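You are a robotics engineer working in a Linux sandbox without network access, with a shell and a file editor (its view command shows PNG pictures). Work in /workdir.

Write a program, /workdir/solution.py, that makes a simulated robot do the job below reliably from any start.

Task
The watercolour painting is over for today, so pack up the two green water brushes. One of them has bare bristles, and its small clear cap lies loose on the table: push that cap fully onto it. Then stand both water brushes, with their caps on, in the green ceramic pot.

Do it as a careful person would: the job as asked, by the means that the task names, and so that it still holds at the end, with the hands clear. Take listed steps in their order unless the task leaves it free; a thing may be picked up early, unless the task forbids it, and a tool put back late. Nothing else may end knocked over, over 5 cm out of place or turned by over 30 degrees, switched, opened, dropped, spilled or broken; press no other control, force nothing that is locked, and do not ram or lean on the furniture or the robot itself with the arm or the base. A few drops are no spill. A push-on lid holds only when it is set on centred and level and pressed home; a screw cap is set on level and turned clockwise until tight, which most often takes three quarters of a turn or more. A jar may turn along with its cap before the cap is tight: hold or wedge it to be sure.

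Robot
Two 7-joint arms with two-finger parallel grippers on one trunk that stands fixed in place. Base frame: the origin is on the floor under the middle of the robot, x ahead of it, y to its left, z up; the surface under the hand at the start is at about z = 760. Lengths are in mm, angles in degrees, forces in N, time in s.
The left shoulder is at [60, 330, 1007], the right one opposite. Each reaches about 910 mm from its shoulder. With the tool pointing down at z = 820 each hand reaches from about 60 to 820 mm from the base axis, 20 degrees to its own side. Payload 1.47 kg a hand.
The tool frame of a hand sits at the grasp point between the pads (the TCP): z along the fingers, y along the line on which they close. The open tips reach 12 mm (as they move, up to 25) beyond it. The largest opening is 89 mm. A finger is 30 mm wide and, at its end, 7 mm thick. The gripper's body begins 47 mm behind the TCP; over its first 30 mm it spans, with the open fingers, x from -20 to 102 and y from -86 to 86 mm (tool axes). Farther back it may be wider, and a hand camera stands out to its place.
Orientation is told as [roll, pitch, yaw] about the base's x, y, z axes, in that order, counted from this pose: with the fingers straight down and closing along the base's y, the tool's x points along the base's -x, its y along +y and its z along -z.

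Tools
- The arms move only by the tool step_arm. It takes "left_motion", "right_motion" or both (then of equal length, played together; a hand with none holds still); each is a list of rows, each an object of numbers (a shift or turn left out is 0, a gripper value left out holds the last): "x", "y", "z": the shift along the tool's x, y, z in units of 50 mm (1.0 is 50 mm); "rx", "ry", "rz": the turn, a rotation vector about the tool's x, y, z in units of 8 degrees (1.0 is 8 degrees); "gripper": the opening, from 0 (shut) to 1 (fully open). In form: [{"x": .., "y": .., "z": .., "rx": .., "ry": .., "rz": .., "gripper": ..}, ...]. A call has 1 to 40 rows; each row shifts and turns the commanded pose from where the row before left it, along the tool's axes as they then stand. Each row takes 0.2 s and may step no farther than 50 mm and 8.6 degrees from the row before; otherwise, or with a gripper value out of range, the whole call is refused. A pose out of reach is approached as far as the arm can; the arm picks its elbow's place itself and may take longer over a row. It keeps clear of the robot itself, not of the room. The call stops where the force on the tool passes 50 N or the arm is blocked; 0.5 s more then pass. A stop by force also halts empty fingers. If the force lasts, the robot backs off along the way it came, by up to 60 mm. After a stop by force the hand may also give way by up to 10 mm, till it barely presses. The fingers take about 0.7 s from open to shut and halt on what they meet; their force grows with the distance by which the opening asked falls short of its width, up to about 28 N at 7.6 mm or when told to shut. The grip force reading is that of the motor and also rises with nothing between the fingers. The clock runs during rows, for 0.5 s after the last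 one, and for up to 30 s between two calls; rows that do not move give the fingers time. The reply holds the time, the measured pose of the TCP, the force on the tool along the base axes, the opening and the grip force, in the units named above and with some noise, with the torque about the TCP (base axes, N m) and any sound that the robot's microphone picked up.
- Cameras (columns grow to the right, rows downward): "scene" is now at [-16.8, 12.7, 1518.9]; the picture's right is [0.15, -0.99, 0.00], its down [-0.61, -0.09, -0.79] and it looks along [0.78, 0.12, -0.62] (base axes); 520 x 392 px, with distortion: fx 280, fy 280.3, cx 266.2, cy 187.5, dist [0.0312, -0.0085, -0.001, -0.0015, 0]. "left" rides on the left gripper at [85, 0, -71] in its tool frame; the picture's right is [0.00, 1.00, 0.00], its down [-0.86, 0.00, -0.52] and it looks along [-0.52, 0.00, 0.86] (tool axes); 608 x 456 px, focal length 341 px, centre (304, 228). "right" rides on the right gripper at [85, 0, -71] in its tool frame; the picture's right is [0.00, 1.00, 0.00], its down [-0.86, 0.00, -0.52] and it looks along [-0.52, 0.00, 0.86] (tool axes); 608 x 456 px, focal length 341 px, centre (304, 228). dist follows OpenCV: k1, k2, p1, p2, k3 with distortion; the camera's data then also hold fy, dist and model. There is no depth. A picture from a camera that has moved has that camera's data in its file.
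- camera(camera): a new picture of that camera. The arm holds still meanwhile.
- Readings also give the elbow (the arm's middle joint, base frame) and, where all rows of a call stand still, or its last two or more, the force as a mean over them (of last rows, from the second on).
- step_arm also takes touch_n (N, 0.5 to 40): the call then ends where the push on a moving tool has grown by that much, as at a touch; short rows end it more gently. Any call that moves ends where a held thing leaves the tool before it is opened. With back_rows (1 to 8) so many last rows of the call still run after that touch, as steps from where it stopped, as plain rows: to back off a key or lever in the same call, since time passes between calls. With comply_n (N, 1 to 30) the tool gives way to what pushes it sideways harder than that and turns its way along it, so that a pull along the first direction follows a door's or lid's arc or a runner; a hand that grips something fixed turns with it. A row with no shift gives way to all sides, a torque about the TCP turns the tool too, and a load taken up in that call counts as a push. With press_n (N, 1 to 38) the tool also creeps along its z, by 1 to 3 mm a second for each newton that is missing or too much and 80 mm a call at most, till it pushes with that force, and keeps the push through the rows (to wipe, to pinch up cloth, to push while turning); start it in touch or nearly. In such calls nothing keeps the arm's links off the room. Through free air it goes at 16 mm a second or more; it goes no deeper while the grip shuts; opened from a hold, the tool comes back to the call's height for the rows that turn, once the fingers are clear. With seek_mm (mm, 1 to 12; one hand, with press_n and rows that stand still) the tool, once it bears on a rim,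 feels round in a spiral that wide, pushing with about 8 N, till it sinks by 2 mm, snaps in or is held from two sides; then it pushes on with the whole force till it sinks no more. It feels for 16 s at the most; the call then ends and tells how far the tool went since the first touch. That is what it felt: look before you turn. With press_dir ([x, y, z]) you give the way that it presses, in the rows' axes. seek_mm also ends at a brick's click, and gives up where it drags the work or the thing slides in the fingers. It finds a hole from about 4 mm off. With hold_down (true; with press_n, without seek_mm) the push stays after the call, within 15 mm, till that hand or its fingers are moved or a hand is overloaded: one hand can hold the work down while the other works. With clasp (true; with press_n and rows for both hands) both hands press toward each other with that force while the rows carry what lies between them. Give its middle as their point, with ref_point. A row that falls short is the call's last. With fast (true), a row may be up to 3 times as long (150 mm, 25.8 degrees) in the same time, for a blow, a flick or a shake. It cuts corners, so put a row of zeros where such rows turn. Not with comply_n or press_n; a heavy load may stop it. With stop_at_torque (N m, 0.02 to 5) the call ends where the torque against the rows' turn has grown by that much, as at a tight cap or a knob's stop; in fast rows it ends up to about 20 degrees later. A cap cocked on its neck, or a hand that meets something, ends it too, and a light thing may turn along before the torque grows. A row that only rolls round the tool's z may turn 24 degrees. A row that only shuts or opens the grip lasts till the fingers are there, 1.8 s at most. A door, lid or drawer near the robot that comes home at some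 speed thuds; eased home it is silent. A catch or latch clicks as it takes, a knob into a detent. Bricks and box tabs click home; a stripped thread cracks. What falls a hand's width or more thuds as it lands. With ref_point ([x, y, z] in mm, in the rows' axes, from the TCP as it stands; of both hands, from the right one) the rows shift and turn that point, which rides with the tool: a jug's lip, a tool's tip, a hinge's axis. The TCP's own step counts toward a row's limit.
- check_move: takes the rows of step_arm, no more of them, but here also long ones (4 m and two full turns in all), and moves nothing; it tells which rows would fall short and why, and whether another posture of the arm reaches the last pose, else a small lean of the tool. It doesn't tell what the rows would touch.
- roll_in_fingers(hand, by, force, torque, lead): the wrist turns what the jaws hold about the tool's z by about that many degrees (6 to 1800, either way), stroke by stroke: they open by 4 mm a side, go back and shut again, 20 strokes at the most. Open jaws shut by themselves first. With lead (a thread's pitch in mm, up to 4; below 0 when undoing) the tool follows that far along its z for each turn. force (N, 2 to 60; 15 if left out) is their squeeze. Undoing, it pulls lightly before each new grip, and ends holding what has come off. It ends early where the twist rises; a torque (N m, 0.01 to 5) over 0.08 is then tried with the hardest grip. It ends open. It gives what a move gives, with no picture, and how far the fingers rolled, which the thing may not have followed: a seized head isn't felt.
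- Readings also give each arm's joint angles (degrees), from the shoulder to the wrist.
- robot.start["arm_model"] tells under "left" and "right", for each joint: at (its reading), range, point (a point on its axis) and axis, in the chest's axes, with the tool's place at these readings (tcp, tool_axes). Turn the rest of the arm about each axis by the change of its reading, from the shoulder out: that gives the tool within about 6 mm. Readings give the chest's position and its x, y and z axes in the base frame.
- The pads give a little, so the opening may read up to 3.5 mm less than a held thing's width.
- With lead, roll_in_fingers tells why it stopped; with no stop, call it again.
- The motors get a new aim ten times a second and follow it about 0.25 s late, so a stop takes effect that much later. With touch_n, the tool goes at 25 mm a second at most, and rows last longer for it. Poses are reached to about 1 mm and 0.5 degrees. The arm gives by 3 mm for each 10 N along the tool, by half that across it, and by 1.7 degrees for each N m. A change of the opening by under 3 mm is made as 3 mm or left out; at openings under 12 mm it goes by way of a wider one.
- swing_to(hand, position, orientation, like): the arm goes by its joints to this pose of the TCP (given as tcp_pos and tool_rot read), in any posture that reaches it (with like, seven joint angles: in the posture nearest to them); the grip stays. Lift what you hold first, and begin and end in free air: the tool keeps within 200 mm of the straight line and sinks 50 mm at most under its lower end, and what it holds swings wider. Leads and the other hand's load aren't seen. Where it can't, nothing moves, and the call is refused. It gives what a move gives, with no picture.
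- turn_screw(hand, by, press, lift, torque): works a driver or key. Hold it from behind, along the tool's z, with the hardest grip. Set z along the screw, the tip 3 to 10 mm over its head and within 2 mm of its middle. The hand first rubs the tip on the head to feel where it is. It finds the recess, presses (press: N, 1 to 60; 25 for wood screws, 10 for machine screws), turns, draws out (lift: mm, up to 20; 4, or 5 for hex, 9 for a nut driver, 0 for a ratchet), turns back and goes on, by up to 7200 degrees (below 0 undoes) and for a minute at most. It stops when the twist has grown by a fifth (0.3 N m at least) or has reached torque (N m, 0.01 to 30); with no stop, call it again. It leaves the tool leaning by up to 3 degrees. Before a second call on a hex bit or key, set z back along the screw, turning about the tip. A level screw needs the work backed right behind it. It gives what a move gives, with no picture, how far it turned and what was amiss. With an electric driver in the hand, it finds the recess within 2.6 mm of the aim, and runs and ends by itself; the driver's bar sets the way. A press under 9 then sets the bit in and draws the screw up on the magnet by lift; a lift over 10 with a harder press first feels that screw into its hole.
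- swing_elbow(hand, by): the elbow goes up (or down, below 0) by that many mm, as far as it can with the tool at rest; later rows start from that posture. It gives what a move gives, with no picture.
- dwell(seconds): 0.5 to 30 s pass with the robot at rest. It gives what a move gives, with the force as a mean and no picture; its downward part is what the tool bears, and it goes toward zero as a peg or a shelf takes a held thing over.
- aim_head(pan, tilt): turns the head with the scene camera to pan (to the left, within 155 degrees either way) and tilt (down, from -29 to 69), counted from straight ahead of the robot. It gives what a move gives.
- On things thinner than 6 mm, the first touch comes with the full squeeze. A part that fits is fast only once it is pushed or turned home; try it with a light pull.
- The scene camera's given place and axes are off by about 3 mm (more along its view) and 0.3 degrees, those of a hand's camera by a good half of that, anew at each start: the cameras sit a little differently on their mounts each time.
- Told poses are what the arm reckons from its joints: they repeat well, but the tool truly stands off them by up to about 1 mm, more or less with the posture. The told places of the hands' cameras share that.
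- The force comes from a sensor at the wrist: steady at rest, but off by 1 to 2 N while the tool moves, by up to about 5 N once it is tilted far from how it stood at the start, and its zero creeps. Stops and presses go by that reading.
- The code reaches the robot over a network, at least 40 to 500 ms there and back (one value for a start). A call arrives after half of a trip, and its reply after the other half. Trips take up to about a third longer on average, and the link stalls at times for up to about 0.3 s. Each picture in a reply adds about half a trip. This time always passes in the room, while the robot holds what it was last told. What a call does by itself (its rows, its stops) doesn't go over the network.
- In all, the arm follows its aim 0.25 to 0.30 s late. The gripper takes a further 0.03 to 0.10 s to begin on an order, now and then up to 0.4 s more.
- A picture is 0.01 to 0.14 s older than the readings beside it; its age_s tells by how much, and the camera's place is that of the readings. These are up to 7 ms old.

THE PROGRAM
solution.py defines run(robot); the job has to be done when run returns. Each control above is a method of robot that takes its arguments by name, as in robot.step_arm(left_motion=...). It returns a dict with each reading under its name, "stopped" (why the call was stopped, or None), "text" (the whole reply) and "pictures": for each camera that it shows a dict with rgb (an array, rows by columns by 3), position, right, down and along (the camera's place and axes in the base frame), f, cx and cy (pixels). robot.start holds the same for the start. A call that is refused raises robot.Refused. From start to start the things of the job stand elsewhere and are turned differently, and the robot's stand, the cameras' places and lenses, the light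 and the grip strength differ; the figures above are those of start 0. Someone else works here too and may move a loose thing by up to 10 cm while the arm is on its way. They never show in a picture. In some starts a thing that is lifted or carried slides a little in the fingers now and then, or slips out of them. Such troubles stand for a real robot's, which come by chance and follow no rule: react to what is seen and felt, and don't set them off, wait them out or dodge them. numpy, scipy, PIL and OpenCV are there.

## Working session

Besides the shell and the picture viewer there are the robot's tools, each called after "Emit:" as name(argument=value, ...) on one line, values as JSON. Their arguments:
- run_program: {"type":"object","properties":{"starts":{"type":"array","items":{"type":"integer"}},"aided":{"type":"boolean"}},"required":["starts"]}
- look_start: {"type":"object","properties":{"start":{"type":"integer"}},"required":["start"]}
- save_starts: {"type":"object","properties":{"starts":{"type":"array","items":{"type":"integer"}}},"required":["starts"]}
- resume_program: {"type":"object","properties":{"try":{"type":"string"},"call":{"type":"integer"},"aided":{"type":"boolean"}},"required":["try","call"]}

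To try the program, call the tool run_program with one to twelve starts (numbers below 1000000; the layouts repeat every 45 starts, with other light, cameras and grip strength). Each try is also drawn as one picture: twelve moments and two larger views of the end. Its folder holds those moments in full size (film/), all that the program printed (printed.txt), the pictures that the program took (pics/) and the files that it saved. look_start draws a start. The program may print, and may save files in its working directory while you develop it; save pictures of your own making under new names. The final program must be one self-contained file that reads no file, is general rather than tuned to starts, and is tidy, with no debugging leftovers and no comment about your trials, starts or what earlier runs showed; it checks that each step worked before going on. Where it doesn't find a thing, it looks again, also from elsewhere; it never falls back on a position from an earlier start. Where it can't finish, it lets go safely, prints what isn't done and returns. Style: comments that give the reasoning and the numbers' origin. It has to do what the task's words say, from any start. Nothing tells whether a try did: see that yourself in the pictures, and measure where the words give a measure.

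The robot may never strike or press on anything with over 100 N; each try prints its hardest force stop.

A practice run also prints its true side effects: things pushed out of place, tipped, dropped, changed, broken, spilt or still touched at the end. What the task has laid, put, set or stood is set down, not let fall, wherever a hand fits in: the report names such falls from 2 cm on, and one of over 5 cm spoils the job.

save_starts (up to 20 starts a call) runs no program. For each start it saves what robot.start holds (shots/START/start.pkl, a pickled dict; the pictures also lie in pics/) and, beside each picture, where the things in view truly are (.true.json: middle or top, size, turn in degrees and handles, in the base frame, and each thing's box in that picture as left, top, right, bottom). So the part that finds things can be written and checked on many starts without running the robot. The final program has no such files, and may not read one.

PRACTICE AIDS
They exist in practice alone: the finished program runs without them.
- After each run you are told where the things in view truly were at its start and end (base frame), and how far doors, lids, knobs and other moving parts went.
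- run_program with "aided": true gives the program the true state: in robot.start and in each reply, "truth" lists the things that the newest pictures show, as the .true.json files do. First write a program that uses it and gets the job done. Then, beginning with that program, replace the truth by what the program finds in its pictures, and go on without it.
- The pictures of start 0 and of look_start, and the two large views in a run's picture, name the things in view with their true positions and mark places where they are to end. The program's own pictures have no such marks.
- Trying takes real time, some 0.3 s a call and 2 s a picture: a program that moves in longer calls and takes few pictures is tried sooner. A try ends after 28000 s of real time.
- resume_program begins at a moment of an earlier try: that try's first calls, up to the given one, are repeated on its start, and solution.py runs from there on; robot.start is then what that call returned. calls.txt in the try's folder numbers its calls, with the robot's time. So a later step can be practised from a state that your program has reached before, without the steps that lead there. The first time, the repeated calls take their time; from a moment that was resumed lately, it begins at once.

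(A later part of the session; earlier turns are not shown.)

```bash
cd /workdir; cat src/30_things.py src/40_hands.py
```

```text
# ------------------------------------------------------------------- things

# Sizes measured in close pictures. Along a brush, s counts from its tail:
# mint barrel, brown collar with two beige bands, spigot, black nib, bristles.
BRUSH_OUTLINE = np.array([(0, 4.3), (55, 8.2), (72, 9.2), (80, 8.2), (84, 6.5), (115, 6.5), (117, 4.8),
                          (123, 4.8), (124, 3.5), (130, 2.7), (131, 2.0), (141, 2.0), (148, 0.4)]).T
BARREL_END, BANDS, SEAT, BRUSH_LENGTH = 93.0, (99.0, 109.0), 116.0, 148.0
CAP_OUTLINE = np.array([(0, 6.5), (38, 4.5)]).T
CAP_LENGTH, RING_RADIUS = 38.0, 5.8  # a frosted ring lines its mouth
POT_INNER, POT_OUTER, POT_FLOOR, POT_RIM = 37.0, 41.5, TABLE + 7, TABLE + 100


def lying_brush(tail, direction):
    """It rests on its tail and its belly, so the tip points 3 degrees up."""
    return Rod(np.r_[tail[:2], TABLE + 4.4], unit(heading(direction) + 0.052 * Z))


def lying_cap(mouth, direction):
    return Rod(np.r_[mouth[:2], TABLE + 6.5], unit(heading(direction) - 0.052 * Z))


def mint(colours):
    """Green over red: about 50 on a barrel, 25 on the pot, below 0 on wood."""
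    red, green, blue = np.moveaxis(colours, -1, 0)
    return green - red - np.maximum(blue - green, 0)


def around(view, rods, s, aside, toward=0.0):
    """Points at s along each of many rods, aside of its axis and toward the camera."""
    s, aside, toward = (k.reshape(1, -1, 1) for k in np.broadcast_arrays(s, aside, toward))
    start, way = (np.reshape(k, (-1, 1, 3)) for k in rods)
    across = unit(np.cross(way, view.eye - start))
    return start + s * way + aside * across + toward * np.cross(across, way)


def probe(view, rods, *where):
    return view.colours(around(view, rods, *where))


def across_outline(view, rods, outline, s, gap):
    """Colour just inside the outline less colour just outside it, on both sides."""
    sides, radius = np.array([[-1], [1]]), np.interp(s, *outline)
    return probe(view, rods, s, sides * (radius - gap)) - probe(view, rods, s, sides * (radius + gap))


def half_round(view, rods, s, radius, degrees=(-35, -12, 12, 35)):
    """Colours on the near side of the rods, once across at each s."""
    angles = np.radians(degrees)[:, None]
    colours = probe(view, rods, s, radius * np.sin(angles), radius * np.cos(angles))
    return colours.reshape(len(colours), len(angles), -1, 3)


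def brush_likeness(view, rods, gap):
    """0.6 to 0.9 where the rods lie on a brush in full view, up to 0.45 on green paint, 0.2 elsewhere."""
    barrel = mint(across_outline(view, rods, BRUSH_OUTLINE, np.arange(4, 92, 5), gap + 0.6))
    head = across_outline(view, rods, BRUSH_OUTLINE, np.r_[95:115:3, 119, 121, 126, 128, 135, 139], gap)
    ends = mint(half_round(view, rods, BARREL_END + np.outer([-1, 1], [gap, 2.5, 4.5]).ravel(), 6.5)).mean(1)
    tail = mint(probe(view, rods, [1 + gap, -1 - gap], 0))
    band = half_round(view, rods, np.add.outer([0, -3.2, 3.2], BANDS).ravel(), 6.5).mean((1, 3))
    return (0.27 * np.tanh(barrel / 40).mean(1)
            + 0.20 * np.tanh(np.linalg.norm(head, axis=-1) / 90).mean(1)
            + 0.25 * np.tanh((ends[:, :3] - ends[:, 3:]) / 50).mean(1)
            + 0.08 * np.tanh((tail[:, 0] - tail[:, 1]) / 50)
            + 0.20 * np.tanh((band[:, :2] - np.maximum(band[:, 2:4], band[:, 4:])) / 50).mean(1))


def ring_likeness(view, rods, gap):
    """Near 1 where a thin pale line runs all round the mouths of the rods."""
    angles = np.radians(np.arange(7.5, 360, 15))
    points = around(view, rods, 0.0, RING_RADIUS * np.sin(angles), RING_RADIUS * np.cos(angles))
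    lines = view.lines(max(0.8, 0.6 / view.pixel(points[0, 0])))
    return np.tanh(sample(lines, view.project(points)) / 8).mean(1)


def mouth_likeness(view, rods, gap):
    """0.4 to 0.95 where the rods lie on the ring of a cap right before the camera.

    By how the light falls, the ring is paler, darker or only bluer than what lies
    behind it; but it is of one colour, and unlike its two sides in the same way.
    """
    angles = np.radians(np.arange(5, 360, 10))
    pixels = view.project(around(view, rods, 0.0, RING_RADIUS * np.sin(angles), RING_RADIUS * np.cos(angles)))
    along = np.roll(pixels, 1, 1) - np.roll(pixels, -1, 1)
    outward = unit(along[..., ::-1] * [1, -1] + 1e-9) * 1.15 / view.pixel(np.reshape(rods.start, (-1, 3))[0])
    pale_and_blue = np.array([[1 / 3, 1 / 3, 1 / 3], [-1.2, 0, 1.2]]).T
    ring, *sides = (sample(view.soft, pixels + k * outward) @ pale_and_blue for k in (0, 1, -1))
    ridge = np.sqrt(np.maximum((ring - sides).prod(0).sum(-1), 0))
    edges = np.linalg.norm(ring - sides, axis=-1).min(0)
    uneven = np.abs(ring - np.median(ring, 1, keepdims=True)).sum(-1)
    # A ring seen edge-on would fit any thin line.
    roundness = np.abs((unit(view.eye - rods.start) * rods.way).sum(-1))
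    return ((0.7 * np.tanh(ridge / 25) + 0.3 * np.tanh(edges / 25) - 0.25 * np.tanh(uneven / 60)).mean(1)
            - 3 * np.maximum(0, 0.3 - roundness))


def cap_likeness(view, rods, gap):
    """About 0.6 where the rods lie on a loose cap, under 0.45 elsewhere; weighted to part the two best."""
    lines = view.lines(max(0.8, 0.6 / view.pixel(np.reshape(rods.start, (-1, 3))[0])))

    def line(*where):
        return sample(lines, view.project(around(view, rods, *where)))

    angles = np.radians(np.arange(-82.5, 90, 15))
    aside, toward = RING_RADIUS * np.sin(angles), RING_RADIUS * np.cos(angles)
    s, sides = np.arange(5, 37, 2.5), np.array([[-1], [1]])
    wall = np.interp(s, *CAP_OUTLINE) - 0.55
    walls = np.tanh(-line(s, sides * wall) / 4).mean(1)
    step = probe(view, rods, s, sides * (wall - gap)) - probe(view, rods, s, sides * (wall + gap + 1))
    tip = s > 21
    glints = line(s[tip], wall[tip] * np.linspace(-0.6, 0.6, 5)[:, None], 0.6 * wall[tip]).reshape(len(step), 5, -1)
    return (0.22 * np.tanh(line(0, aside, toward) / 8).mean(1)  # the pale ring
            + 0.05 * np.tanh(np.abs(line(0, aside, -toward)) / 8).mean(1)  # its underside
            + 0.07 * walls + 0.23 * np.abs(walls)  # mostly darker than the table, on dark wood paler
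            + 0.12 * np.tanh(-step[..., 0] / 12).mean(1)  # less red than the table
            + 0.06 * np.tanh((step[..., 2] - step[..., 0]) / 8).mean(1)  # and greyer
            + 0.08 * np.tanh(glints.max(1) / 8).mean(1)
            + 0.08 * np.tanh(-line(2.7, [-6, 6]) / 8).mean(1)  # dark notches behind the ring
            - 0.09 * np.tanh(np.abs(line([[-7], [-10], [45], [48]], [-4, 0, 4])) / 6).mean(1))  # nothing beyond its ends


def fit_rod(likeness, views, guess, pivot, shifts=(), swings=(), first=1500, trust=0.0):
    """The rod near the guess that looks most like the thing in these pictures, and its score.

    The rod's point at s = pivot may move by about each of the shifts, and its direction
    may change by about each of the swings. Going all that way costs as much as the trust.
    """
    basis = np.array([np.r_[k, 0, 0, 0] for k in shifts] + [np.r_[0, 0, 0, k] for k in swings])
    gaps = [max(0.7, 1.3 * view.pixel(guess.at(pivot))) for view in views]

    def rods(trials):
        change = trials @ basis
        way = unit(guess.way + change[..., 3:])
        return Rod(guess.at(pivot) + change[..., :3] - pivot * way, way)

    def score(trials):
        seen = np.mean([likeness(view, rods(trials), gap) for view, gap in zip(views, gaps)], 0)
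        return seen - trust * (trials ** 2).sum(1)

    best, value = best_fit(score, np.ones(len(basis)), first)
    return rods(best), value


def fit_lying(likeness, views, guess, pivot, shift, swing):
    side = np.cross(Z, guess.way)
    return fit_rod(likeness, views, guess, pivot, (shift * X, shift * Y), (swing * side,))


def mint_bars(view):
    """Middle and direction of each mint blob of a barrel's size.

    A barrel has 1.6 times as much green as red, the pot 1.25 and the table 0.9.
    The higher limit parts a barrel from the pot; the lower finds it in glare.
    """
    red, green, blue = np.moveaxis(view.soft + 8, -1, 0)
    for ratio in (1.2, 1.38, 1.05):
        mask = (green > ratio * red) & (green > 0.97 * blue) & (green < 1.4 * blue) & (green > 45)
        mask = cv2.morphologyEx(mask.astype(np.uint8), cv2.MORPH_CLOSE, np.ones((3, 3)))
        _, labels, stats, _ = cv2.connectedComponentsWithStats(mask)
        for label in np.flatnonzero(stats[1:, cv2.CC_STAT_AREA] > 200) + 1:
            points = view.onto_level(np.argwhere(labels == label)[:, ::-1], TABLE + 8)
            middle = points.mean(0)
            _, spread, directions = np.linalg.svd(points - middle, full_matrices=False)
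            length, width = spread[:2] * np.sqrt(12 / len(points))  # of a bar with this spread
            if 55 < length < 115 and 8 < width < 30:
                yield middle, directions[0]


def find_brushes(view, known):
    """Brushes that lie on the table, each with its score: mint blobs, or rods known from before, that fit the model."""
    centroid = 51  # of the barrel, from its tail
    found = []
    for middle, way in [*mint_bars(view), *((rod.at(centroid), rod.way) for rod in known)]:
        if view.shows(middle, view.rgb.shape[0]) and all(rod.distance(middle, BARREL_END) > 8 for rod, _ in found):
            guesses = [lying_brush(middle - centroid * end, bearing(end)) for end in (way, -way)]
            rod, score = max((fit_lying(brush_likeness, [view], guess, centroid, 12, 0.1) for guess in guesses),
                             key=lambda fit: fit[1])
            if score > 0.53:
                found.append((rod, score))
    return found


def fit_cap(pair, middle, way):
    """The cap that fits best near this middle, and its score: lying either way round, or on either end."""
    lying = [fit_lying(cap_likeness, pair, lying_cap(middle - CAP_LENGTH / 2 * end, bearing(end)), CAP_LENGTH / 2, 7, 0.2)
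             for end in (way, -way)]
    # On end, only its ring shows; but then all of it, and to both cameras at just that height.
    on_end = [fit_rod(ring_likeness, pair, Rod(np.r_[middle[:2], z], end), 0, (22 * X, 22 * Y), first=5000)
              for z, end in ((TABLE + 1, Z), (TABLE + CAP_LENGTH, -Z))]
    return max(lying + [fit for fit in on_end if fit[1] > 0.9], key=lambda fit: fit[1])


SURE_CAP = 0.82  # a cap mostly scores 0.9 to 1.4; plank joints and drawings reach 0.75


def find_caps(pair, brushes):
    """Places where a loose cap may lie, each with a score.

    Clear plastic shows too little in one picture to be told from paint and drawings. So the
    places to try are cap-sized patches where two pictures disagree, with quiet table round them.
    """
    grid = table_grid(*pair)
    free = np.all([view.shows(grid) for view in pair] + [rod.distance(grid + 6 * Z, 155) > 13 for rod in brushes], 0)
    differ, solid, free = (cv2.resize((k * free).astype(np.float32), None, fx=0.5, fy=0.5, interpolation=cv2.INTER_AREA)
                           for k in (*mismatch(*pair, grid), 1))
    grid = grid[::2, ::2]
    offsets = grid[:35, :35] - grid[17, 17]

    def mean(image, where, least):
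        total, share = (cv2.filter2D(k, -1, where / where.sum(), borderType=cv2.BORDER_CONSTANT) for k in (image, free))
        return total / np.maximum(share, least)

    ways, scores = heading(np.arange(0, 180, 15.0)), []
    for way in ways:
        along, across = np.abs(offsets @ way), np.abs(offsets @ np.cross(Z, way))
        body, margin, border = ((along < a) & (across < b) for a, b in ((20, 7), (25, 11), (32, 17)))
        scores.append(mean(differ - 2 * solid, body, 0.75) - 1.5 * mean(differ, border & ~margin, 0.5))
    best, found = np.max(scores, 0), []
    for _ in range(4):
        row, column = np.unravel_index(np.argmax(best), best.shape)
        if best[row, column] < 0.15:
            break
        rod, likeness = fit_cap(pair, grid[row, column], ways[np.argmax(scores, 0)[row, column]])
        if all(brush.distance(rod.at(CAP_LENGTH / 2), 155) > 8 for brush in brushes):
            found.append((rod, float(best[row, column]) + likeness))
        cv2.circle(best, (int(column), int(row)), 12, 0, -1)
    return found


def wears_cap(view, rod):
    """Whether a brush is pale at its seat, where a cap's ring sits.

    Counted in the blue channel from the brown of the collar (0) to the beige
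    of its bands (1), a ring gives 0.9 or more and a bare seat 0.5 or less.
    """
    s = np.arange(95, 118.6, 0.5)
    # The darkest of the probes across, so that glints and the background don't count.
    blue = half_round(view, rod, s, 6.3, (-25, -12, 0, 12, 25))[0, ..., 2].min(0)
    brown, beige = blue[s < 113].min(), blue[s < 112].max()
    return (blue[s > 114].max() - brown) / max(beige - brown, 10) > 0.8


def pot_likeness(view, centres, gap):
    """Mean over the rim: a green ring, paler than the inside and unlike what lies beyond."""
    round_ = heading(np.arange(0, 360, 10.0))
    middle = (POT_INNER + POT_OUTER) / 2
    inner, rim, outer = (view.colours(centres[:, None] + r * round_)
                         for r in (POT_INNER - gap - 1, middle, POT_OUTER + gap + 1))
    greenish = np.clip(mint(rim) / (rim[..., 1] + 10) / 0.12, -1, 1)
    paler = np.tanh((rim - inner).mean(-1) / 25)
    unlike = np.tanh(np.linalg.norm(rim - outer, axis=-1) / 50)
    return (np.minimum(greenish, paler) * 0.7 + np.minimum(greenish, unlike) * 0.3).mean(1)


def find_pot(view, near=None):
    """Middle of the pot's rim and its score, from the whole picture or within 130 mm of a point."""
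    if near is None:
        pixels = np.mgrid[10:view.rgb.shape[1]:3, 10:view.rgb.shape[0]:3].reshape(2, -1).T
        centres = view.onto_level(pixels, POT_RIM)
    else:
        centres = near + np.mgrid[-130:131:3, -130:131:3, 0:1].reshape(3, -1).T
    # Only places with green on most of the rim need the full test.
    rim = view.colours(centres[:, None] + 39 * heading(np.arange(0, 360, 45.0)))
    centres = centres[np.argsort(-np.clip(mint(rim), 0, 10).sum(1))[:2500]]
    gap = view.pixel(centres[0])
    rough = centres[np.argmax(pot_likeness(view, centres, gap))]
    shift, score = best_fit(lambda t: pot_likeness(view, rough + t @ [X, Y], gap), [4, 4], 200)
    return rough + shift @ [X, Y], score


def find_standing(pair, pot):
    """Brushes that stand in the pot on their tails, from two pictures taken above it."""
    def rods(trials):
        """From where they stand on the floor and where they cross the plane of the rim."""
        foot = np.r_[pot[:2], POT_FLOOR + 3] + trials[..., :2] @ [X, Y]
        return Rod(foot, unit(pot + trials[..., 2:] @ [X, Y] - foot))

    def score(trials):
        in_wall = np.linalg.norm(trials.reshape(-1, 2, 2), axis=-1).max(1) > POT_INNER - 2
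        return np.mean([brush_likeness(view, rods(trials), 1.3 * view.pixel(pot)) for view in pair], 0) - in_wall

    found = []
    while len(found) < 2:
        best, value = best_fit(score, [POT_INNER - 2] * 4, 16000)
        if value < 0.23:  # an empty pot scores about 0.14, a half hidden brush over 0.3
            break
        found.append(rods(best))
        pair = [view.without(found[-1], BRUSH_OUTLINE) for view in pair]
    return found


@dataclass(frozen=True, eq=False)
class Kind:
    """What the job needs to know of a cap, a bare brush or a capped one."""
    name: str
    outline: np.ndarray
    lying: object  # its rod when it lies on the table
    likeness: object
    least: float  # the likeness from which a close picture is taken to show it
    holds: tuple  # places s for the middle of the pads; the first is the one to work with
    facing: int  # 1 if the hand's camera is then on the side of growing s
    lean: float  # degrees that the working grip may lean along the thing
    roll: float  # and round it

    @property
    def length(self):
        return self.outline[0, -1]

    def radius(self, s):
        """The greatest under pads that are centred at s."""
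        return np.interp(s + np.linspace(-15, 15, 7), *self.outline).max()


# The cap is held with its mouth 1 mm inside the pads' edge, so that its widest part bears
# and nothing stands in the brush's way. The bare brush is held on its belly, where the push
# wedges it tighter. A capped brush is held by its cap, the only part that stays above
# the pot's rim. Each time the camera is on the side where the work is.
CAP = Kind("cap", CAP_OUTLINE, lying_cap, cap_likeness, 0.33, (14, 10, 6, 2, 19, 24, 29), -1, 0, 0)
BARE = Kind("bare brush", BRUSH_OUTLINE, lying_brush, brush_likeness, 0.48, (66, 52, 38, 100), 1, 8, 7)
CAPPED = Kind("capped brush", np.c_[BRUSH_OUTLINE[:, :5], CAP_OUTLINE + [[SEAT], [0]]],
              lying_brush, brush_likeness, 0.48, (128, 100, 66, 52, 38), -1, 16, 14)


@dataclass(eq=False)
class Thing:
    kind: Kind
    rod: Rod  # in the base frame; in the tool's while it is held
    seen_closely: bool = False

    def middle(self):
        return self.rod.at(self.kind.length / 2)

    def surface(self):
        s = np.arange(0, self.kind.length + 1, 3.0)
        frame = axes(self.rod.way, np.cross(self.rod.way, [1, 2, 3]))
        ring = heading(np.arange(0, 360, 45.0))[:, :2] @ frame[:, 1:].T
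        return (self.rod.at(s)[:, None] + np.interp(s, *self.kind.outline)[:, None, None] * ring).reshape(-1, 3)


# -------------------------------------------------------------------- hands

PAD_HALF, PAD_THICK, PAD_TIP = 15.0, 7.0, 25.0  # half width; thickness; reach of nearly shut tips
WIDE_OPEN = 89.0


def hand_boxes(opening):
    """One half of a gripper as boxes (x, x, y, y, z, z) in the tool frame; the pad comes first."""
    w = opening / 2
    return np.array([(-PAD_HALF, PAD_HALF, w, w + PAD_THICK, -13, PAD_TIP),
                     (-8, 8, w, w + 13, -17, 18),  # the pad's backing
                     (-8, 8, w, w + 38, -32, -13), (-8, 8, 0, 66 + w / 2, -60, -30),  # links
                     (-20, 30, 0, 52, -160, -47), (-55, -20, 0, 15, -120, -80),  # body
                     (30, 80, 0, 10, -125, -85), (76, 104, 0, 15, -97, -63),  # camera on its stalk
                     (-45, 45, 0, 45, -330, -120)]).reshape(-1, 3, 2)  # wrist


def box_corners(boxes):
    corners = np.array([corner for box in boxes for corner in itertools.product(*box)])
    return np.vstack([corners, corners * [1, -1, 1]])


def hand_points(opening):
    """Points all over a gripper, in its tool frame."""
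    return box_corners(np.linspace(*np.moveaxis(hand_boxes(opening), -1, 0), 4, axis=-1))


def clearance(pose, opening, points, limit=60.0):
    """Least distance from the gripper to the points, up to the limit."""
    local = pose.to_tool(points)
    local[:, 1] = np.abs(local[:, 1])
    local = local[np.all((local > np.array([-55, 0, -330]) - limit) & (local < np.array([104, 90, 25]) + limit), 1)]
    low, high = np.moveaxis(hand_boxes(opening), -1, 0)
    gaps = np.maximum(np.maximum(low - local[:, None], local[:, None] - high), 0)
    return float(np.sqrt((gaps ** 2).sum(-1).min(initial=limit ** 2)))


def lowest(pose, opening):
    return float(pose.to_base(box_corners(hand_boxes(opening)))[:, 2].min())


def between(a, b, step=45.0):
    """Poses on the straight way from a to b, within the limits of a row (50 mm, 8.6 degrees)."""
    twist = rotation_vector(a.R.T @ b.R)
    count = max(1, int(np.ceil(max(np.linalg.norm(b.p - a.p) / step, np.linalg.norm(twist) / 8))))
    return [Pose(a.p + k * (b.p - a.p), a.R @ Rotation.from_rotvec(k * twist, degrees=True).as_matrix())
            for k in np.arange(1, count + 1) / count]


def through(poses, step=45.0):
    return [pose for a, b in zip(poses, poses[1:]) for pose in between(a, b, step)]


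def rows_along(poses):
    """The rows of step_arm that lead from the first of the poses through the others."""
    return [dict(zip(("x", "y", "z", "rx", "ry", "rz"),
                     map(float, np.r_[a.to_tool(b.p) / 50, rotation_vector(a.R.T @ b.R) / 8])))
            for a, b in zip(poses, poses[1:])]


def viewpoint(point, direction, slant, distance):
    """Tool pose whose camera sees the point from that direction, slant degrees off the vertical.

    The line of sight lies 18 degrees off the tool's z, which puts the point
    in the middle of the part of the picture that the fingers leave free.
    """
    side = heading(direction)
    R = turn(np.cross(side, Z), 18 - slant) @ axes(side, -Z)
    return Pose(point - R @ (EYE + distance * turn(Y, -18) @ Z), R)


class Rig:
    """The robot with its latest readings."""

    def __init__(self, robot):
        self.robot = robot
        self.state = dict(robot.start)
        self.arms = {hand: Arm(robot.start, hand) for hand in HANDS}
        self.mounts = {hand: np.zeros(3) for hand in HANDS}
        self.gains = {hand: np.ones(3) for hand in HANDS}

    def call(self, tool, **arguments):
        try:
            reply = getattr(self.robot, tool)(**arguments)
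        except self.robot.Refused as refusal:
            raise Trouble(f"{tool} was refused: {refusal}") from None
        self.state.update(reply)
        return reply

    def read(self, hand, name):
        return np.array(self.state[f"{hand}_{name}"], float)

    def pose(self, hand):
        R = Rotation.from_euler("xyz", self.read(hand, "tool_rot"), degrees=True).as_matrix()
        return Pose(self.read(hand, "tcp_pos"), R @ TOOL_DOWN)

    def width(self, hand):
        return float(self.read(hand, "gripper_width"))

    def mean_force(self, hand):
        self.call("dwell", seconds=0.5)
        return self.read(hand, "wrist_force")

    def look(self, hand):
        return View(self.call("camera", camera=hand)["pictures"][hand], self.mounts[hand], self.gains[hand])

    def grip(self, hand, opening):
        self.call("step_arm", **{hand + "_motion": [{"gripper": opening / WIDE_OPEN}]})
        return self.width(hand)

    def move(self, hand, *goals, step=45.0, **options):
        """Straight through the goals; tells why it was stopped, if it was."""
        now = self.pose(hand)
        # A last row that stands still lets the arm settle before it is read.
        rows = rows_along([now] + through([now, *goals], step)) + [{}]
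        for first in range(0, len(rows), 40):
            stopped = self.call("step_arm", **{hand + "_motion": rows[first:first + 40]}, **options)["stopped"]
            if stopped:
                return stopped
        return None

    def is_at(self, hand, goal, within):
        """Within so many millimetres, and as many degrees."""
        now = self.pose(hand)
        return max(np.linalg.norm(now.p - goal.p), np.linalg.norm(rotation_vector(now.R.T @ goal.R))) < within

    def settle(self, hand, *goals, within=0.8, step=45.0):
        """Go through the goals, and make good what the arm falls short of the last."""
        for way in (goals, goals[-1:], goals[-1:]):
            stopped = self.move(hand, *way, step=step)
            if stopped:
                raise Trouble(f"the {hand} arm was stopped: {stopped}")
            if self.is_at(hand, goals[-1], within):
                return
        if not self.is_at(hand, goals[-1], 3 * within):
            raise Trouble(f"the {hand} arm did not get where it should")

    def swing(self, hand, goal, joints):
        angles = Rotation.from_matrix(goal.R @ TOOL_DOWN).as_euler("xyz", degrees=True)
        self.call("swing_to", hand=hand, position=goal.p.tolist(), orientation=angles.tolist(), like=joints.tolist())
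```

```bash
cd /workdir; cat src/45_scene.py src/50_job.py | head -c 29000
```

```text
# -------------------------------------------------------------------- scene

def thinned(points, step):
    return np.unique(np.round(points / step), axis=0) * step


class Scene:
    """What has been seen on the table."""

    def __init__(self):
        self.clutter = np.zeros((0, 3))  # points on things that are not the job's
        self.felt = np.zeros((0, 3))  # points where a finger met something unseen
        self.not_caps = np.zeros((0, 3))  # places that looked a little like the cap, but not from close by
        self.wood = np.zeros((0, 3))  # points of bare table
        self.pot = None  # the middle of its rim
        self.lying = []
        self.standing = []

    def absorb(self, pair, closely):
        """Take in two pictures from side by side."""
        points = relief(*pair)
        level = np.abs(points[:, 2] - TABLE) < 5
        red, _, blue = pair[0].colours(points[::4, None])[:, 0].T
        self.wood = thinned(np.vstack([self.wood, points[::4][level[::4] & (red > 1.08 * blue)]]), 10)
        # Under 7 mm a height can't be told from noise. What is seen from above
        # is taken to be solid down to the table.
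        columns = np.vstack([thinned(points, 3) - down * Z for down in range(0, 200, 18)])
        self.clutter = thinned(np.vstack([self.clutter, columns[columns[:, 2] > TABLE + 7]]), 3)

        pot, score = max(map(find_pot, pair), key=lambda found: found[1])
        if score > 0.6:
            self.pot = pot
        found = [(*fit, view) for view in pair for fit in find_brushes(view, [b.rod for b in self.brushes()])]
        for rod, _, view in sorted(found, key=lambda fit: fit[1]):
            self.note_brush(rod, view, closely)
        self.forget_own()

    def note_brush(self, rod, view, closely):
        """A brush replaces the one known at its place, or else the one that was seen longest ago."""
        at_rim = view.onto_level(view.project(rod.at(50)), POT_RIM)
        if self.pot is not None and np.linalg.norm(at_rim - self.pot) < POT_OUTER:
            return  # it is seen through the pot's mouth
        same = [b for b in self.brushes() if b.rod.distance(rod.at([20, 80]), BRUSH_LENGTH).max() < 12]
        whole = view.shows(rod.at([0, 125])).all()
        if same and (not whole or same[0].seen_closely and not closely):
            return
        kind = CAPPED if wears_cap(view, rod) else BARE
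        self.lying = [t for t in self.lying if t not in same] + [Thing(kind, rod, closely and whole)]
        if len(self.brushes()) + len(self.standing) > 2:
            self.lying.remove(self.brushes()[0])

    def note_cap(self, pair, least):
        """The likeliest cap in two close pictures becomes the known one; a doubtful place gets one chance."""
        for rod, score in sorted(find_caps(pair, [b.rod for b in self.brushes()]), key=lambda found: -found[1]):
            if score > SURE_CAP or score > least and rod.distance(self.not_caps, CAP_LENGTH).min(initial=99) > 15:
                self.lying = self.brushes() + [Thing(CAP, rod, True)]
                self.forget_own()
                return

    def forget_own(self):
        """The job's own things are known by their shapes, and leave no clutter behind when they go."""
        keep = np.ones(len(self.clutter), bool)
        flat = self.clutter * [1, 1, 0]
        for thing in self.lying:
            shadow = Rod(thing.rod.start * [1, 1, 0], thing.rod.way * [1, 1, 0])
            keep &= shadow.distance(flat, thing.kind.length + 6) > 15
        if self.pot is not None:
            keep &= np.linalg.norm(flat - self.pot * [1, 1, 0], axis=1) > POT_OUTER + 25
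        self.clutter = self.clutter[keep]

    def near_edge(self):
        """The x at which the table begins; the few points before it are mismatches."""
        return float(np.percentile(self.wood[:, 0], 2))

    def brushes(self):
        return [thing for thing in self.lying if thing.kind is not CAP]

    def cap(self):
        return next((thing for thing in self.lying if thing.kind is CAP), None)

    def bare_brush(self):
        return next((thing for thing in self.lying if thing.kind is BARE), None)

    def points(self, near, reach, but=None):
        """All obstacles within that reach of a place."""
        parts = [self.clutter, self.felt] + [t.surface() for t in self.lying + self.standing if t is not but]
        if self.pot is not None:
            rim = np.vstack([r * heading(np.arange(0, 360, 8.0)) for r in (POT_INNER, POT_OUTER)])
            parts += [self.pot + rim - down * Z for down in range(0, 100, 10)]
        points = np.vstack(parts)
        return points[np.linalg.norm((points - near)[:, :2], axis=1) < reach]


def room(pose, opening, load, points):
    """Least distance from a gripper and what it holds to the points and to the table."""
    gaps = [clearance(pose, opening, points), lowest(pose, opening) - TABLE]
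    if load:
        rod = load.rod.in_base(pose)
        gaps += [rod.distance(points, load.kind.length).min(initial=99) - 8,
                 rod.at([0, load.kind.length])[:, 2].min() - 8 - TABLE]
    return min(gaps)


def first_reachable(arm, options, other=None, tries=150, toll=lambda option: 0):
    """Of (cost, poses, ...) options the one with the least cost and strain together, or None.

    The toll is a further cost that takes long to work out, and so is asked only for the promising ones.
    """
    best, least = None, np.inf
    for option in sorted(options, key=lambda option: option[0]):
        if option[0] >= least or tries == 0:
            break
        cost = option[0] + toll(option)
        if cost < least:
            strain, tries = arm.posture(option[1], other)[0], tries - 1
            if strain < 3 and cost + strain < least:
                best, least = option, cost + strain
    return best


# ---------------------------------------------------------------------- job

HIGH, CLOSE = 420, 270  # heights of the camera over the table: for the overview, and to tell clear plastic

Grasp = namedtuple("Grasp", "cost poses opening proper hand")


def cap_in_fingers(s):
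    """A cap that lies square in the fingers, 8 mm in from their tips, with the pads' middle at s."""
    return Thing(CAP, Rod(np.array([s, 0, PAD_TIP - 8]), -X))


def ways_into_pot(pot, direction, lean, aside):
    """Three ways for a brush into the pot, as lists of rods, each with a cost for how far it could fall.

    At best the brush comes level and low, and rises only beside the pot. Its tail goes over the mouth
    and sinks, while it tips up about a point just over the rim. It ends leaning in the given direction,
    so that it has only a few millimetres left to tip onto the rim, and so that the hand stays above the rim.
    """
    toward = heading(direction)
    # At the rim, 26 mm from the middle leaves the collar 4 mm of air; 18 mm higher up, the belly has 7.
    pivot = pot + aside * heading(direction + 90) + np.sqrt(26 ** 2 - aside ** 2) * toward + 18 * Z
    inward = (POT_RIM - POT_FLOOR) * np.tan(np.radians(lean))
    slopes = np.tan(np.radians((90 - lean) * np.array([0, 0.3, 0.55, 0.75, 0.9, 1])))
    tipping = [Rod(pivot - inward * (toward + slope * Z), unit(toward + slope * Z)) for slope in slopes]
    beside = tipping[0].shifted((POT_OUTER + 38 - (tipping[0].start - pot) @ toward) * toward)
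    end = tipping[-1].shifted(-18 * Z)
    return [(0, [beside.shifted(-68 * Z), beside, *tipping, end]),
            (1.5, [beside, *tipping, end]),
            (3, [end.shifted(130 * Z), tipping[-1], end])]


@dataclass
class Line:
    """The common axis of brush and cap while they are pushed together."""
    brush_hand: str
    cap_hand: str
    way: np.ndarray
    poses: dict  # a pose on the line for each hand
    unloaded: np.ndarray  # what the cap's hand reads when nothing pushes on it
    snapped: bool = False


class Job:
    def __init__(self, robot):
        self.rig = Rig(robot)
        self.scene = Scene()
        self.held = {hand: None for hand in HANDS}
        self.last_seen = {}  # where a thing went missing, by kind: the search begins there
        self.surveyed = False
        self.pot_hand = None  # set once the other one has found no way into the pot
        self.cap_in_doubt = False  # it has been slipped on, but not been found to hold

    # -- getting about

    def obstacles(self, hand, near, reach=400, but=None):
        """Points of all that this hand must keep clear of: the scene, the other hand and its load."""
        other, load = self.rig.pose(OTHER[hand]), self.held[OTHER[hand]]
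        own = [hand_points(self.rig.width(OTHER[hand]))] + ([load.surface()] if load else [])
        return np.vstack([self.scene.points(near, reach, but), other.to_base(np.vstack(own))])

    def travel(self, hand, goal, *later, beside=False):
        """Take a hand to the goal, in a posture that suits the later poses too.

        The other hand first makes way, unless the two are to work beside each other.
        """
        rig, arm = self.rig, self.rig.arms[hand]
        joints = arm.posture([goal, *later])[1]
        if joints is None:
            raise Trouble(f"the {hand} arm can't reach {goal.p.round()}")
        now = rig.pose(hand)
        if not beside:
            level = (goal.p - now.p) * [1, 1, 0]
            straight, length = Rod(now.p * [1, 1, 0], unit(level + 1e-6 * X)), np.linalg.norm(level)
            # Each gripper, with its camera and wrist, reaches about 150 mm round its grasp point.
            self.make_way(OTHER[hand], lambda pose: straight.distance(pose.p * [1, 1, 0], length) > 310)
        for way in itertools.islice(self.ways(hand, goal, joints), 4):
            if "fall short" not in rig.call("check_move", **{hand + "_motion": rows_along([now, *way, goal])})["text"]:
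                break
        else:
            # A swing by the joints goes wide and may sink 50 mm, so it is made well above everything.
            way, up, over = [], *(pose.shifted(max(0, 1060 - pose.p[2]) * Z) for pose in (now, goal))
            rig.move(hand, arm.drawn_in(up, rig.read(hand, "joint angles")) or up)
            over = arm.drawn_in(over, joints) or goal
            rig.swing(hand, over, arm.solve(over, joints))
        rig.settle(hand, *way, goal, within=2.5)

    def ways(self, hand, goal, joints):
        """Clear ways to the goal, each as its raised start, its middle and its raised end.

        The lowest come first, so that what slips from the fingers does not fall far.
        """
        rig, arm = self.rig, self.rig.arms[hand]
        now = rig.pose(hand)
        points = self.obstacles(hand, (now.p + goal.p) / 2, np.linalg.norm(goal.p - now.p) / 2 + 330)
        # The wrist can't turn on for ever: going by the tool's axes halfway
        # between the two postures takes it the way round that its joints allow.
        postures = np.linspace(rig.read(hand, "joint angles"), joints, 3)
        halfway = arm.forward(postures[1])[0].R

        def gap(pose):
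            return room(pose, rig.width(hand), self.held[hand], points)

        def clear(poses, least=24):  # the arm lags behind its aim, and so cuts corners
            return all(gap(pose) > least for pose in poses)

        @functools.cache
        def raised(is_goal, height):
            end = goal if is_goal else now
            pose = arm.drawn_in(end.shifted((height - end.p[2]) * Z), postures[2 * is_goal])
            # Right at an end there may be little room; rising from it must not leave much less.
            return pose and clear([pose]) and clear(between(end, pose, 25), min(gap(end), 12) - 4) and pose

        heights = itertools.product(*(np.arange(end.p[2], max(end.p[2] + 1, 1180), 35) for end in (now, goal)))
        for first, last in sorted(heights, key=lambda pair: sum(pair) + max(pair)):
            up, over = raised(False, first), raised(True, last)
            middle = up and over and arm.drawn_in(Pose((up.p + over.p) / 2, halfway), postures[1])
            if middle and clear(through([up, middle, over], 25)):
                yield up, middle, over

    def make_way(self, hand, clear):
        """An empty hand parks; a laden one goes no farther than it must, and stays low and over the table."""
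        now, load = self.rig.pose(hand), self.held[hand]
        if clear(now):
            return
        options = []
        if load:
            points = self.scene.points(now.p, 900)
            for ahead, aside, up in itertools.product((0, -80, -160, 80), range(40, 601, 40), (0, 50, 100)):
                pose = now.shifted([ahead, aside * SIDE[hand], up])
                if (clear(pose) and pose.p[0] > self.scene.near_edge() + 120
                        and room(pose, self.rig.width(hand), load, points) > 25):
                    options.append(((abs(ahead) + aside + 2 * up) / 100, [pose]))
        best = first_reachable(self.rig.arms[hand], options)
        if best:
            self.travel(hand, *best[1], beside=True)
        else:
            self.park(hand)

    def park(self, hand):
        """Out to its own side, where the other arm never comes."""
        waiting = Pose(np.array([450, 560 * SIDE[hand], 990.0]), axes(X, -Z))
        if np.linalg.norm(self.rig.pose(hand).p - waiting.p) > 40:
            self.travel(hand, waiting, beside=True)

    @staticmethod
    def hand_for(point):
        return "left" if point[1] > 0 else "right"

    # -- looking

    def pair_over(self, point, height):
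        """Two pictures straight down on a place, 90 mm apart across the grain of the table."""
        free = [hand for hand in HANDS if not self.held[hand]]
        hand = self.hand_for(point) if len(free) == 2 else free[0]
        place = np.r_[point[:2], TABLE]
        points, options = self.scene.points(place, 400), []
        # Far out, the camera keeps nearer to the robot and looks ahead; over tall things it keeps higher.
        for slant, higher in itertools.product((0, -12, -24, 12), (0, 50, 100)):
            poses = [viewpoint(place + aside * Y, 0, slant, height + higher) for aside in (45, -45)]
            if min(room(pose, WIDE_OPEN, None, points) for pose in poses) > 25:
                options.append((abs(slant) / 5 + higher / 10, poses))
        poses = first_reachable(self.rig.arms[hand], options)
        if poses is None:
            return None
        if self.rig.width(hand) < WIDE_OPEN - 3:
            self.travel(hand, poses[1][0])
            self.rig.grip(hand, WIDE_OPEN)
        views = []
        for pose in sorted(poses[1], key=lambda pose: np.linalg.norm(pose.p - self.rig.pose(hand).p)):
            self.travel(hand, pose)
            views.append(self.rig.look(hand))
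        return views

    @staticmethod
    def stations(first, height):
        """Places from which to see all the table within reach, nearest to the first one first."""
        steps = np.mgrid[-4:5, -4:5, 0:1].reshape(3, -1).T * [0.52 * height, 1.08 * height, 0]
        places = first + steps[np.argsort(np.linalg.norm(steps, axis=1), kind="stable")]
        return [first] + [p for p in places[1:] if 300 < p[0] < 860 and abs(p[1]) < 560]

    def survey(self):
        """Map the table from high up; the same pictures show each camera's error of place and of colour."""
        rig = self.rig
        for hand in HANDS:
            rig.mounts[hand], rig.gains[hand] = np.zeros(3), np.ones(3)
            pairs = list(filter(None, (self.pair_over(np.array([x, 230 * SIDE[hand]]), HIGH) for x in (370, 580, 790))))
            views = [view for pair in pairs for view in pair]
            rig.mounts[hand], rig.gains[hand] = mount_error(views), colour_gains(views)
            for pair in pairs:
                self.scene.absorb([View(view.picture, rig.mounts[hand], rig.gains[hand]) for view in pair], closely=False)
        self.surveyed = True

    def inspect(self, point, height=CLOSE, least=SURE_CAP):
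        """Look at a place again; from close by, for the cap as well if it may be lying about."""
        pair = self.pair_over(point, height)
        if pair:
            self.scene.absorb(pair, closely=height == CLOSE)
            if height == CLOSE and self.scene.bare_brush():
                self.scene.note_cap(pair, least)

    def search(self, what, found, height):
        """Go over the table up to three times, each time from other places and less choosily."""
        first = self.last_seen.get(what, np.array([580, 0, TABLE]))
        for aside, least in ((0, SURE_CAP), (1, 0.7), (-1, 0.5)):
            for place in self.stations(first + aside * height * np.array([-0.17, 0.36, 0]), height):
                self.inspect(place, height, least)
                if found():
                    return
        raise Missing(f"the {what} is nowhere to be seen")

    def lose(self, thing, place):
        self.last_seen["cap" if thing.kind is CAP else "brush"] = place
        if thing in self.scene.lying:
            self.scene.lying.remove(thing)

    def not_there(self, thing):
        place = thing.middle()
        if thing.kind is CAP:
            self.scene.not_caps = np.vstack([self.scene.not_caps, place])
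        self.lose(thing, place)
        return Trouble(f"the {thing.kind.name} is not at {place[:2].round()}")

    # -- taking and laying down

    def plan_grasp(self, hand, thing):
        """The working grip if there is room and reach for it, else any that lets the thing be moved, or None."""
        kind, rod = thing.kind, thing.rod
        points = self.scene.points(thing.middle(), 260, but=thing)
        core = rod.at(np.arange(2, kind.length - 1))
        options = []
        for s, facing, lean, roll in itertools.product(kind.holds, (1, -1), range(-40, 41, 8), range(-14, 15, 7)):
            x = unit(rod.way * [1, 1, 0]) * facing
            R = turn(x, roll) @ turn(np.cross(x, Z), lean) @ axes(x, -Z)
            opening = 2 * kind.radius(s) + 7
            # The fingers pass the rod until their lowest corner meets the table.
            corner = (box_corners(hand_boxes(opening)[:1]) @ R.T)[:, 2].min()
            pose = Pose(rod.at(s) - (TABLE - corner - rod.at(s)[2]) / -R[2, 2] * R[:, 2], R)
            # A leaning pad has only a corner down: the rod must cross it there, well in from the edges.
            across, _, depth = pose.to_tool(core).T
            if not np.any((np.abs(across) < PAD_HALF - 3) & (depth < PAD_TIP - 4)):
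                continue
            proper = (s == kind.holds[0] and facing == kind.facing
                      and abs(lean) <= kind.lean and abs(roll) <= kind.roll)
            poses = [pose.shifted(-70 * R[:, 2]), pose]
            # Sight and aim together err by up to 2.5 mm; more room than that is only a comfort.
            gap = min(clearance(p, opening, points, 12) for p in between(*poses, 35))
            eye = poses[0].to_base(EYE)
            hidden = Rod(eye, unit(rod.at(s) - eye)).distance(points, 140).min(initial=99) < 8
            cost = (abs(lean) / 16 + abs(roll) / 10 + abs(s - kind.holds[0]) / kind.length * 2 + 3 * (not proper)
                    + (12 - gap) / 5 + 3 * max(0, 3 - gap) + 5 * hidden)
            options.append(Grasp(cost, poses, opening, proper, hand))
        return first_reachable(self.rig.arms[hand], options)

    def sight(self, hand, thing):
        """Make sure, from right above, that a thing still lies there, and just where."""
        kind = thing.kind
        thing.rod, score = fit_lying(kind.likeness, [self.rig.look(hand)], thing.rod, kind.length / 3, 7, 0.18)
        if score < kind.least:
            raise self.not_there(thing)

    def take(self, thing, grasp):
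        rig, hand = self.rig, grasp.hand
        self.travel(hand, *grasp.poses)
        rig.grip(hand, grasp.opening)
        for back in (30, 16):
            # The grasp follows the thing as closer pictures place it better.
            held = thing.rod.in_tool(grasp.poses[1])
            self.sight(hand, thing)
            goal = pose_for(held, thing.rod, grasp.poses[1].R[:, 2])
            grasp.poses[1] = goal
            rig.settle(hand, goal.shifted(-back * goal.R[:, 2]))
        early = self.feel_down(hand, goal, goal.R[:, 2])
        if early > 4:
            # Something unseen is under a finger: remember it, so that the next grasp differs.
            tips = rig.pose(hand).to_base([(0, side * (grasp.opening / 2 + 7), PAD_TIP) for side in (1, -1)])
            self.scene.felt = np.vstack([self.scene.felt, tips])
            rig.move(hand, goal.shifted(-50 * goal.R[:, 2]))
            self.lose(thing, thing.middle())
            raise Trouble(f"a finger met something {early:.0f} mm above the table")
        rig.move(hand, rig.pose(hand).shifted(0.6 * Z))
        rig.grip(hand, 0)
        if abs(rig.width(hand) - 2 * thing.kind.radius(-held.start @ held.way)) > 4:
            rig.grip(hand, grasp.opening)
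            rig.move(hand, goal.shifted(-50 * goal.R[:, 2]))
            raise self.not_there(thing)
        self.scene.lying.remove(thing)
        self.held[hand] = Thing(thing.kind, thing.rod.in_tool(rig.pose(hand)))
        rig.settle(hand, rig.pose(hand).shifted(45 * Z), within=2.5)
        self.check_hold(hand)

    def feel_down(self, hand, goal, way, beyond=6):
        """Creep on until a touch, at most so far beyond the goal; tells how far before the goal that came."""
        def early():
            return (goal.p - self.rig.pose(hand).p) @ way

        for _ in range(2):  # the force is noisy on the move, so an early touch must come twice
            # A stop takes effect a quarter second late, so the rows shrink to 2 mm where the touch is due.
            marks = [goal.shifted(past * way) for past in range(-8, beyond + 1, 2) if past > -early()]
            self.rig.move(hand, *marks, step=5, touch_n=3)
            if early() < 2:
                break
        return early()

    def check_hold(self, hand, *other_views):
        """See how a thing now lies in the fingers, for it may have slid; gives the hand's picture."""
        thing = self.held[hand]
        if self.rig.width(hand) < 5:
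            raise Trouble(f"the {thing.kind.name} has slipped out")
        view = self.rig.look(hand)
        views = [v.within(view.tool) for v in (view, *other_views)]
        if thing.kind is CAP:
            rod, score = fit_rod(mouth_likeness, views, thing.rod, 0, (14 * X, 2 * Y), (0.25 * Z,), trust=0.08)
            # With its mouth away from the camera, or deep between the pads, the opening alone has to do.
            if thing.rod.way[0] < 0 and score > 0.35:
                thing.rod = rod
            return view
        pivot, along = -thing.rod.start @ thing.rod.way, 16 * thing.rod.way
        rod, score = fit_rod(brush_likeness, views, thing.rod, pivot,
                             (along, 1.5 * Y, 6 * Z), (0.04 * Y, 0.25 * Z), first=6000)
        if score < 0.3:
            raise Trouble(f"the {thing.kind.name} can't be made out in the fingers")
        if not other_views:
            # One camera hardly tells depth and pitch, so they stay as known unless that is clearly the worse fit.
            slid, slid_score = fit_rod(brush_likeness, views, thing.rod, pivot, (along, Y), (0.03 * Y,))
            rod = slid if slid_score > score - 0.12 else rod
        thing.rod = rod
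        return view

    def lay_down(self, hand, taker):
        """Lay what a hand holds on the nearest bare wood where the taker's working grip has ample room."""
        rig, thing = self.rig, self.held[hand]
        kind, now = thing.kind, rig.pose(hand)
        points, wood = self.scene.points(now.p, 900), cKDTree(self.scene.wood[:, :2])
        nearest = max(370, int(self.scene.near_edge()) + 130)  # a cap that slips rolls up to 70 mm
        options = []
        for x, y, swing in itertools.product(range(nearest, 701, 30), range(30, 421, 30), (0, 45, 90, 135)):
            # With its camera on the inner or far side the hand is nearest to its next pose.
            camera_side = heading((swing - 90) * SIDE[taker])
            grip = np.array([x, y * SIDE[taker], TABLE])
            way = camera_side * kind.facing
            rod = kind.lying(grip - kind.holds[0] * way, bearing(way))
            if wood.query(rod.at(np.linspace(-25, kind.length + 25, 9))[:, :2])[0].max() > 15:
                continue
            if rod.distance(points, kind.length).min(initial=99) < 35:
                continue
            poses = [pose_for(thing.rod, rod, -Z), Pose(grip + PAD_TIP * Z, axes(camera_side, -Z))]
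            near = points[np.linalg.norm(points - grip, axis=1) < 250]
            if min(clearance(pose, 30, near, 25) for pose in poses) < 25:
                continue
            turned = np.linalg.norm(rotation_vector(now.R.T @ poses[0].R))
            options.append((np.linalg.norm(grip - now.p) / 80 + turned / 120, [poses[0].shifted(40 * Z), poses[0]], rod))
        best = first_reachable(rig.arms[hand], options)
        if best is None:
            raise Trouble(f"there is no room to lay the {kind.name} down")
        _, (above, goal), rod = best
        self.travel(hand, above, goal)
        self.feel_down(hand, goal, -Z, beyond=10)
        self.let_go(hand)
        self.scene.lying.append(Thing(kind, rod))
        rig.move(hand, rig.pose(hand).shifted(60 * Z))

    def let_go(self, hand):
        self.held[hand] = None
        self.rig.grip(hand, self.rig.width(hand) + 10)

    def tip_over(self, cap):
        """A cap that has landed on end is nudged over with the flat of the shut fingers, toward open table."""
        hand, foot = self.hand_for(cap.middle()), np.r_[cap.middle()[:2], TABLE]
        points = self.scene.points(foot, 250, but=cap)
        options = []
        for way, facing in itertools.product(heading(np.arange(0, 360, 30.0)), (1, -1)):
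            # The tips meet it 24 mm up, well above its middle.
            poses = [Pose(foot + ahead * way + (PAD_TIP + up) * Z, axes(facing * np.cross(Z, way), -Z))
                     for ahead, up in ((-32, 70), (-32, 24), (6, 24))]
            gap = min(Rod(foot, way).distance(points, 70).min(initial=40), *(clearance(p, 0, points) for p in poses))
            options.append(((40 - gap) / 8 + 1 - way[0], poses))
        best = first_reachable(self.rig.arms[hand], options)
        self.lose(cap, foot)
        if best is None:
            raise Trouble("the cap stands on end and out of reach")
        self.travel(hand, *best[1])
        self.rig.grip(hand, 0)
        self.rig.move(hand, *best[1][1:], step=8, touch_n=5)
        self.rig.move(hand, self.rig.pose(hand).shifted(60 * Z))

    def take_properly(self, work):
        """Take each (hand, thing) in its working grip, if there is room and reach for that.

        If not, one thing is only moved to a better place, and the answer is False.
        """
        grasps = [self.plan_grasp(hand, thing) for hand, thing in work]
        for (hand, thing), grasp in zip(work, grasps):
            if not (grasp and grasp.proper):
                grasp = grasp or self.plan_grasp(OTHER[hand], thing)
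                if grasp is None:
                    self.lose(thing, thing.middle())
                    raise Trouble(f"neither hand finds a way to take the {thing.kind.name}")
                self.take(thing, grasp)
                self.lay_down(grasp.hand, hand)
                return False
        for (_, thing), grasp in zip(work, grasps):
            self.take(thing, grasp)
        return True
```

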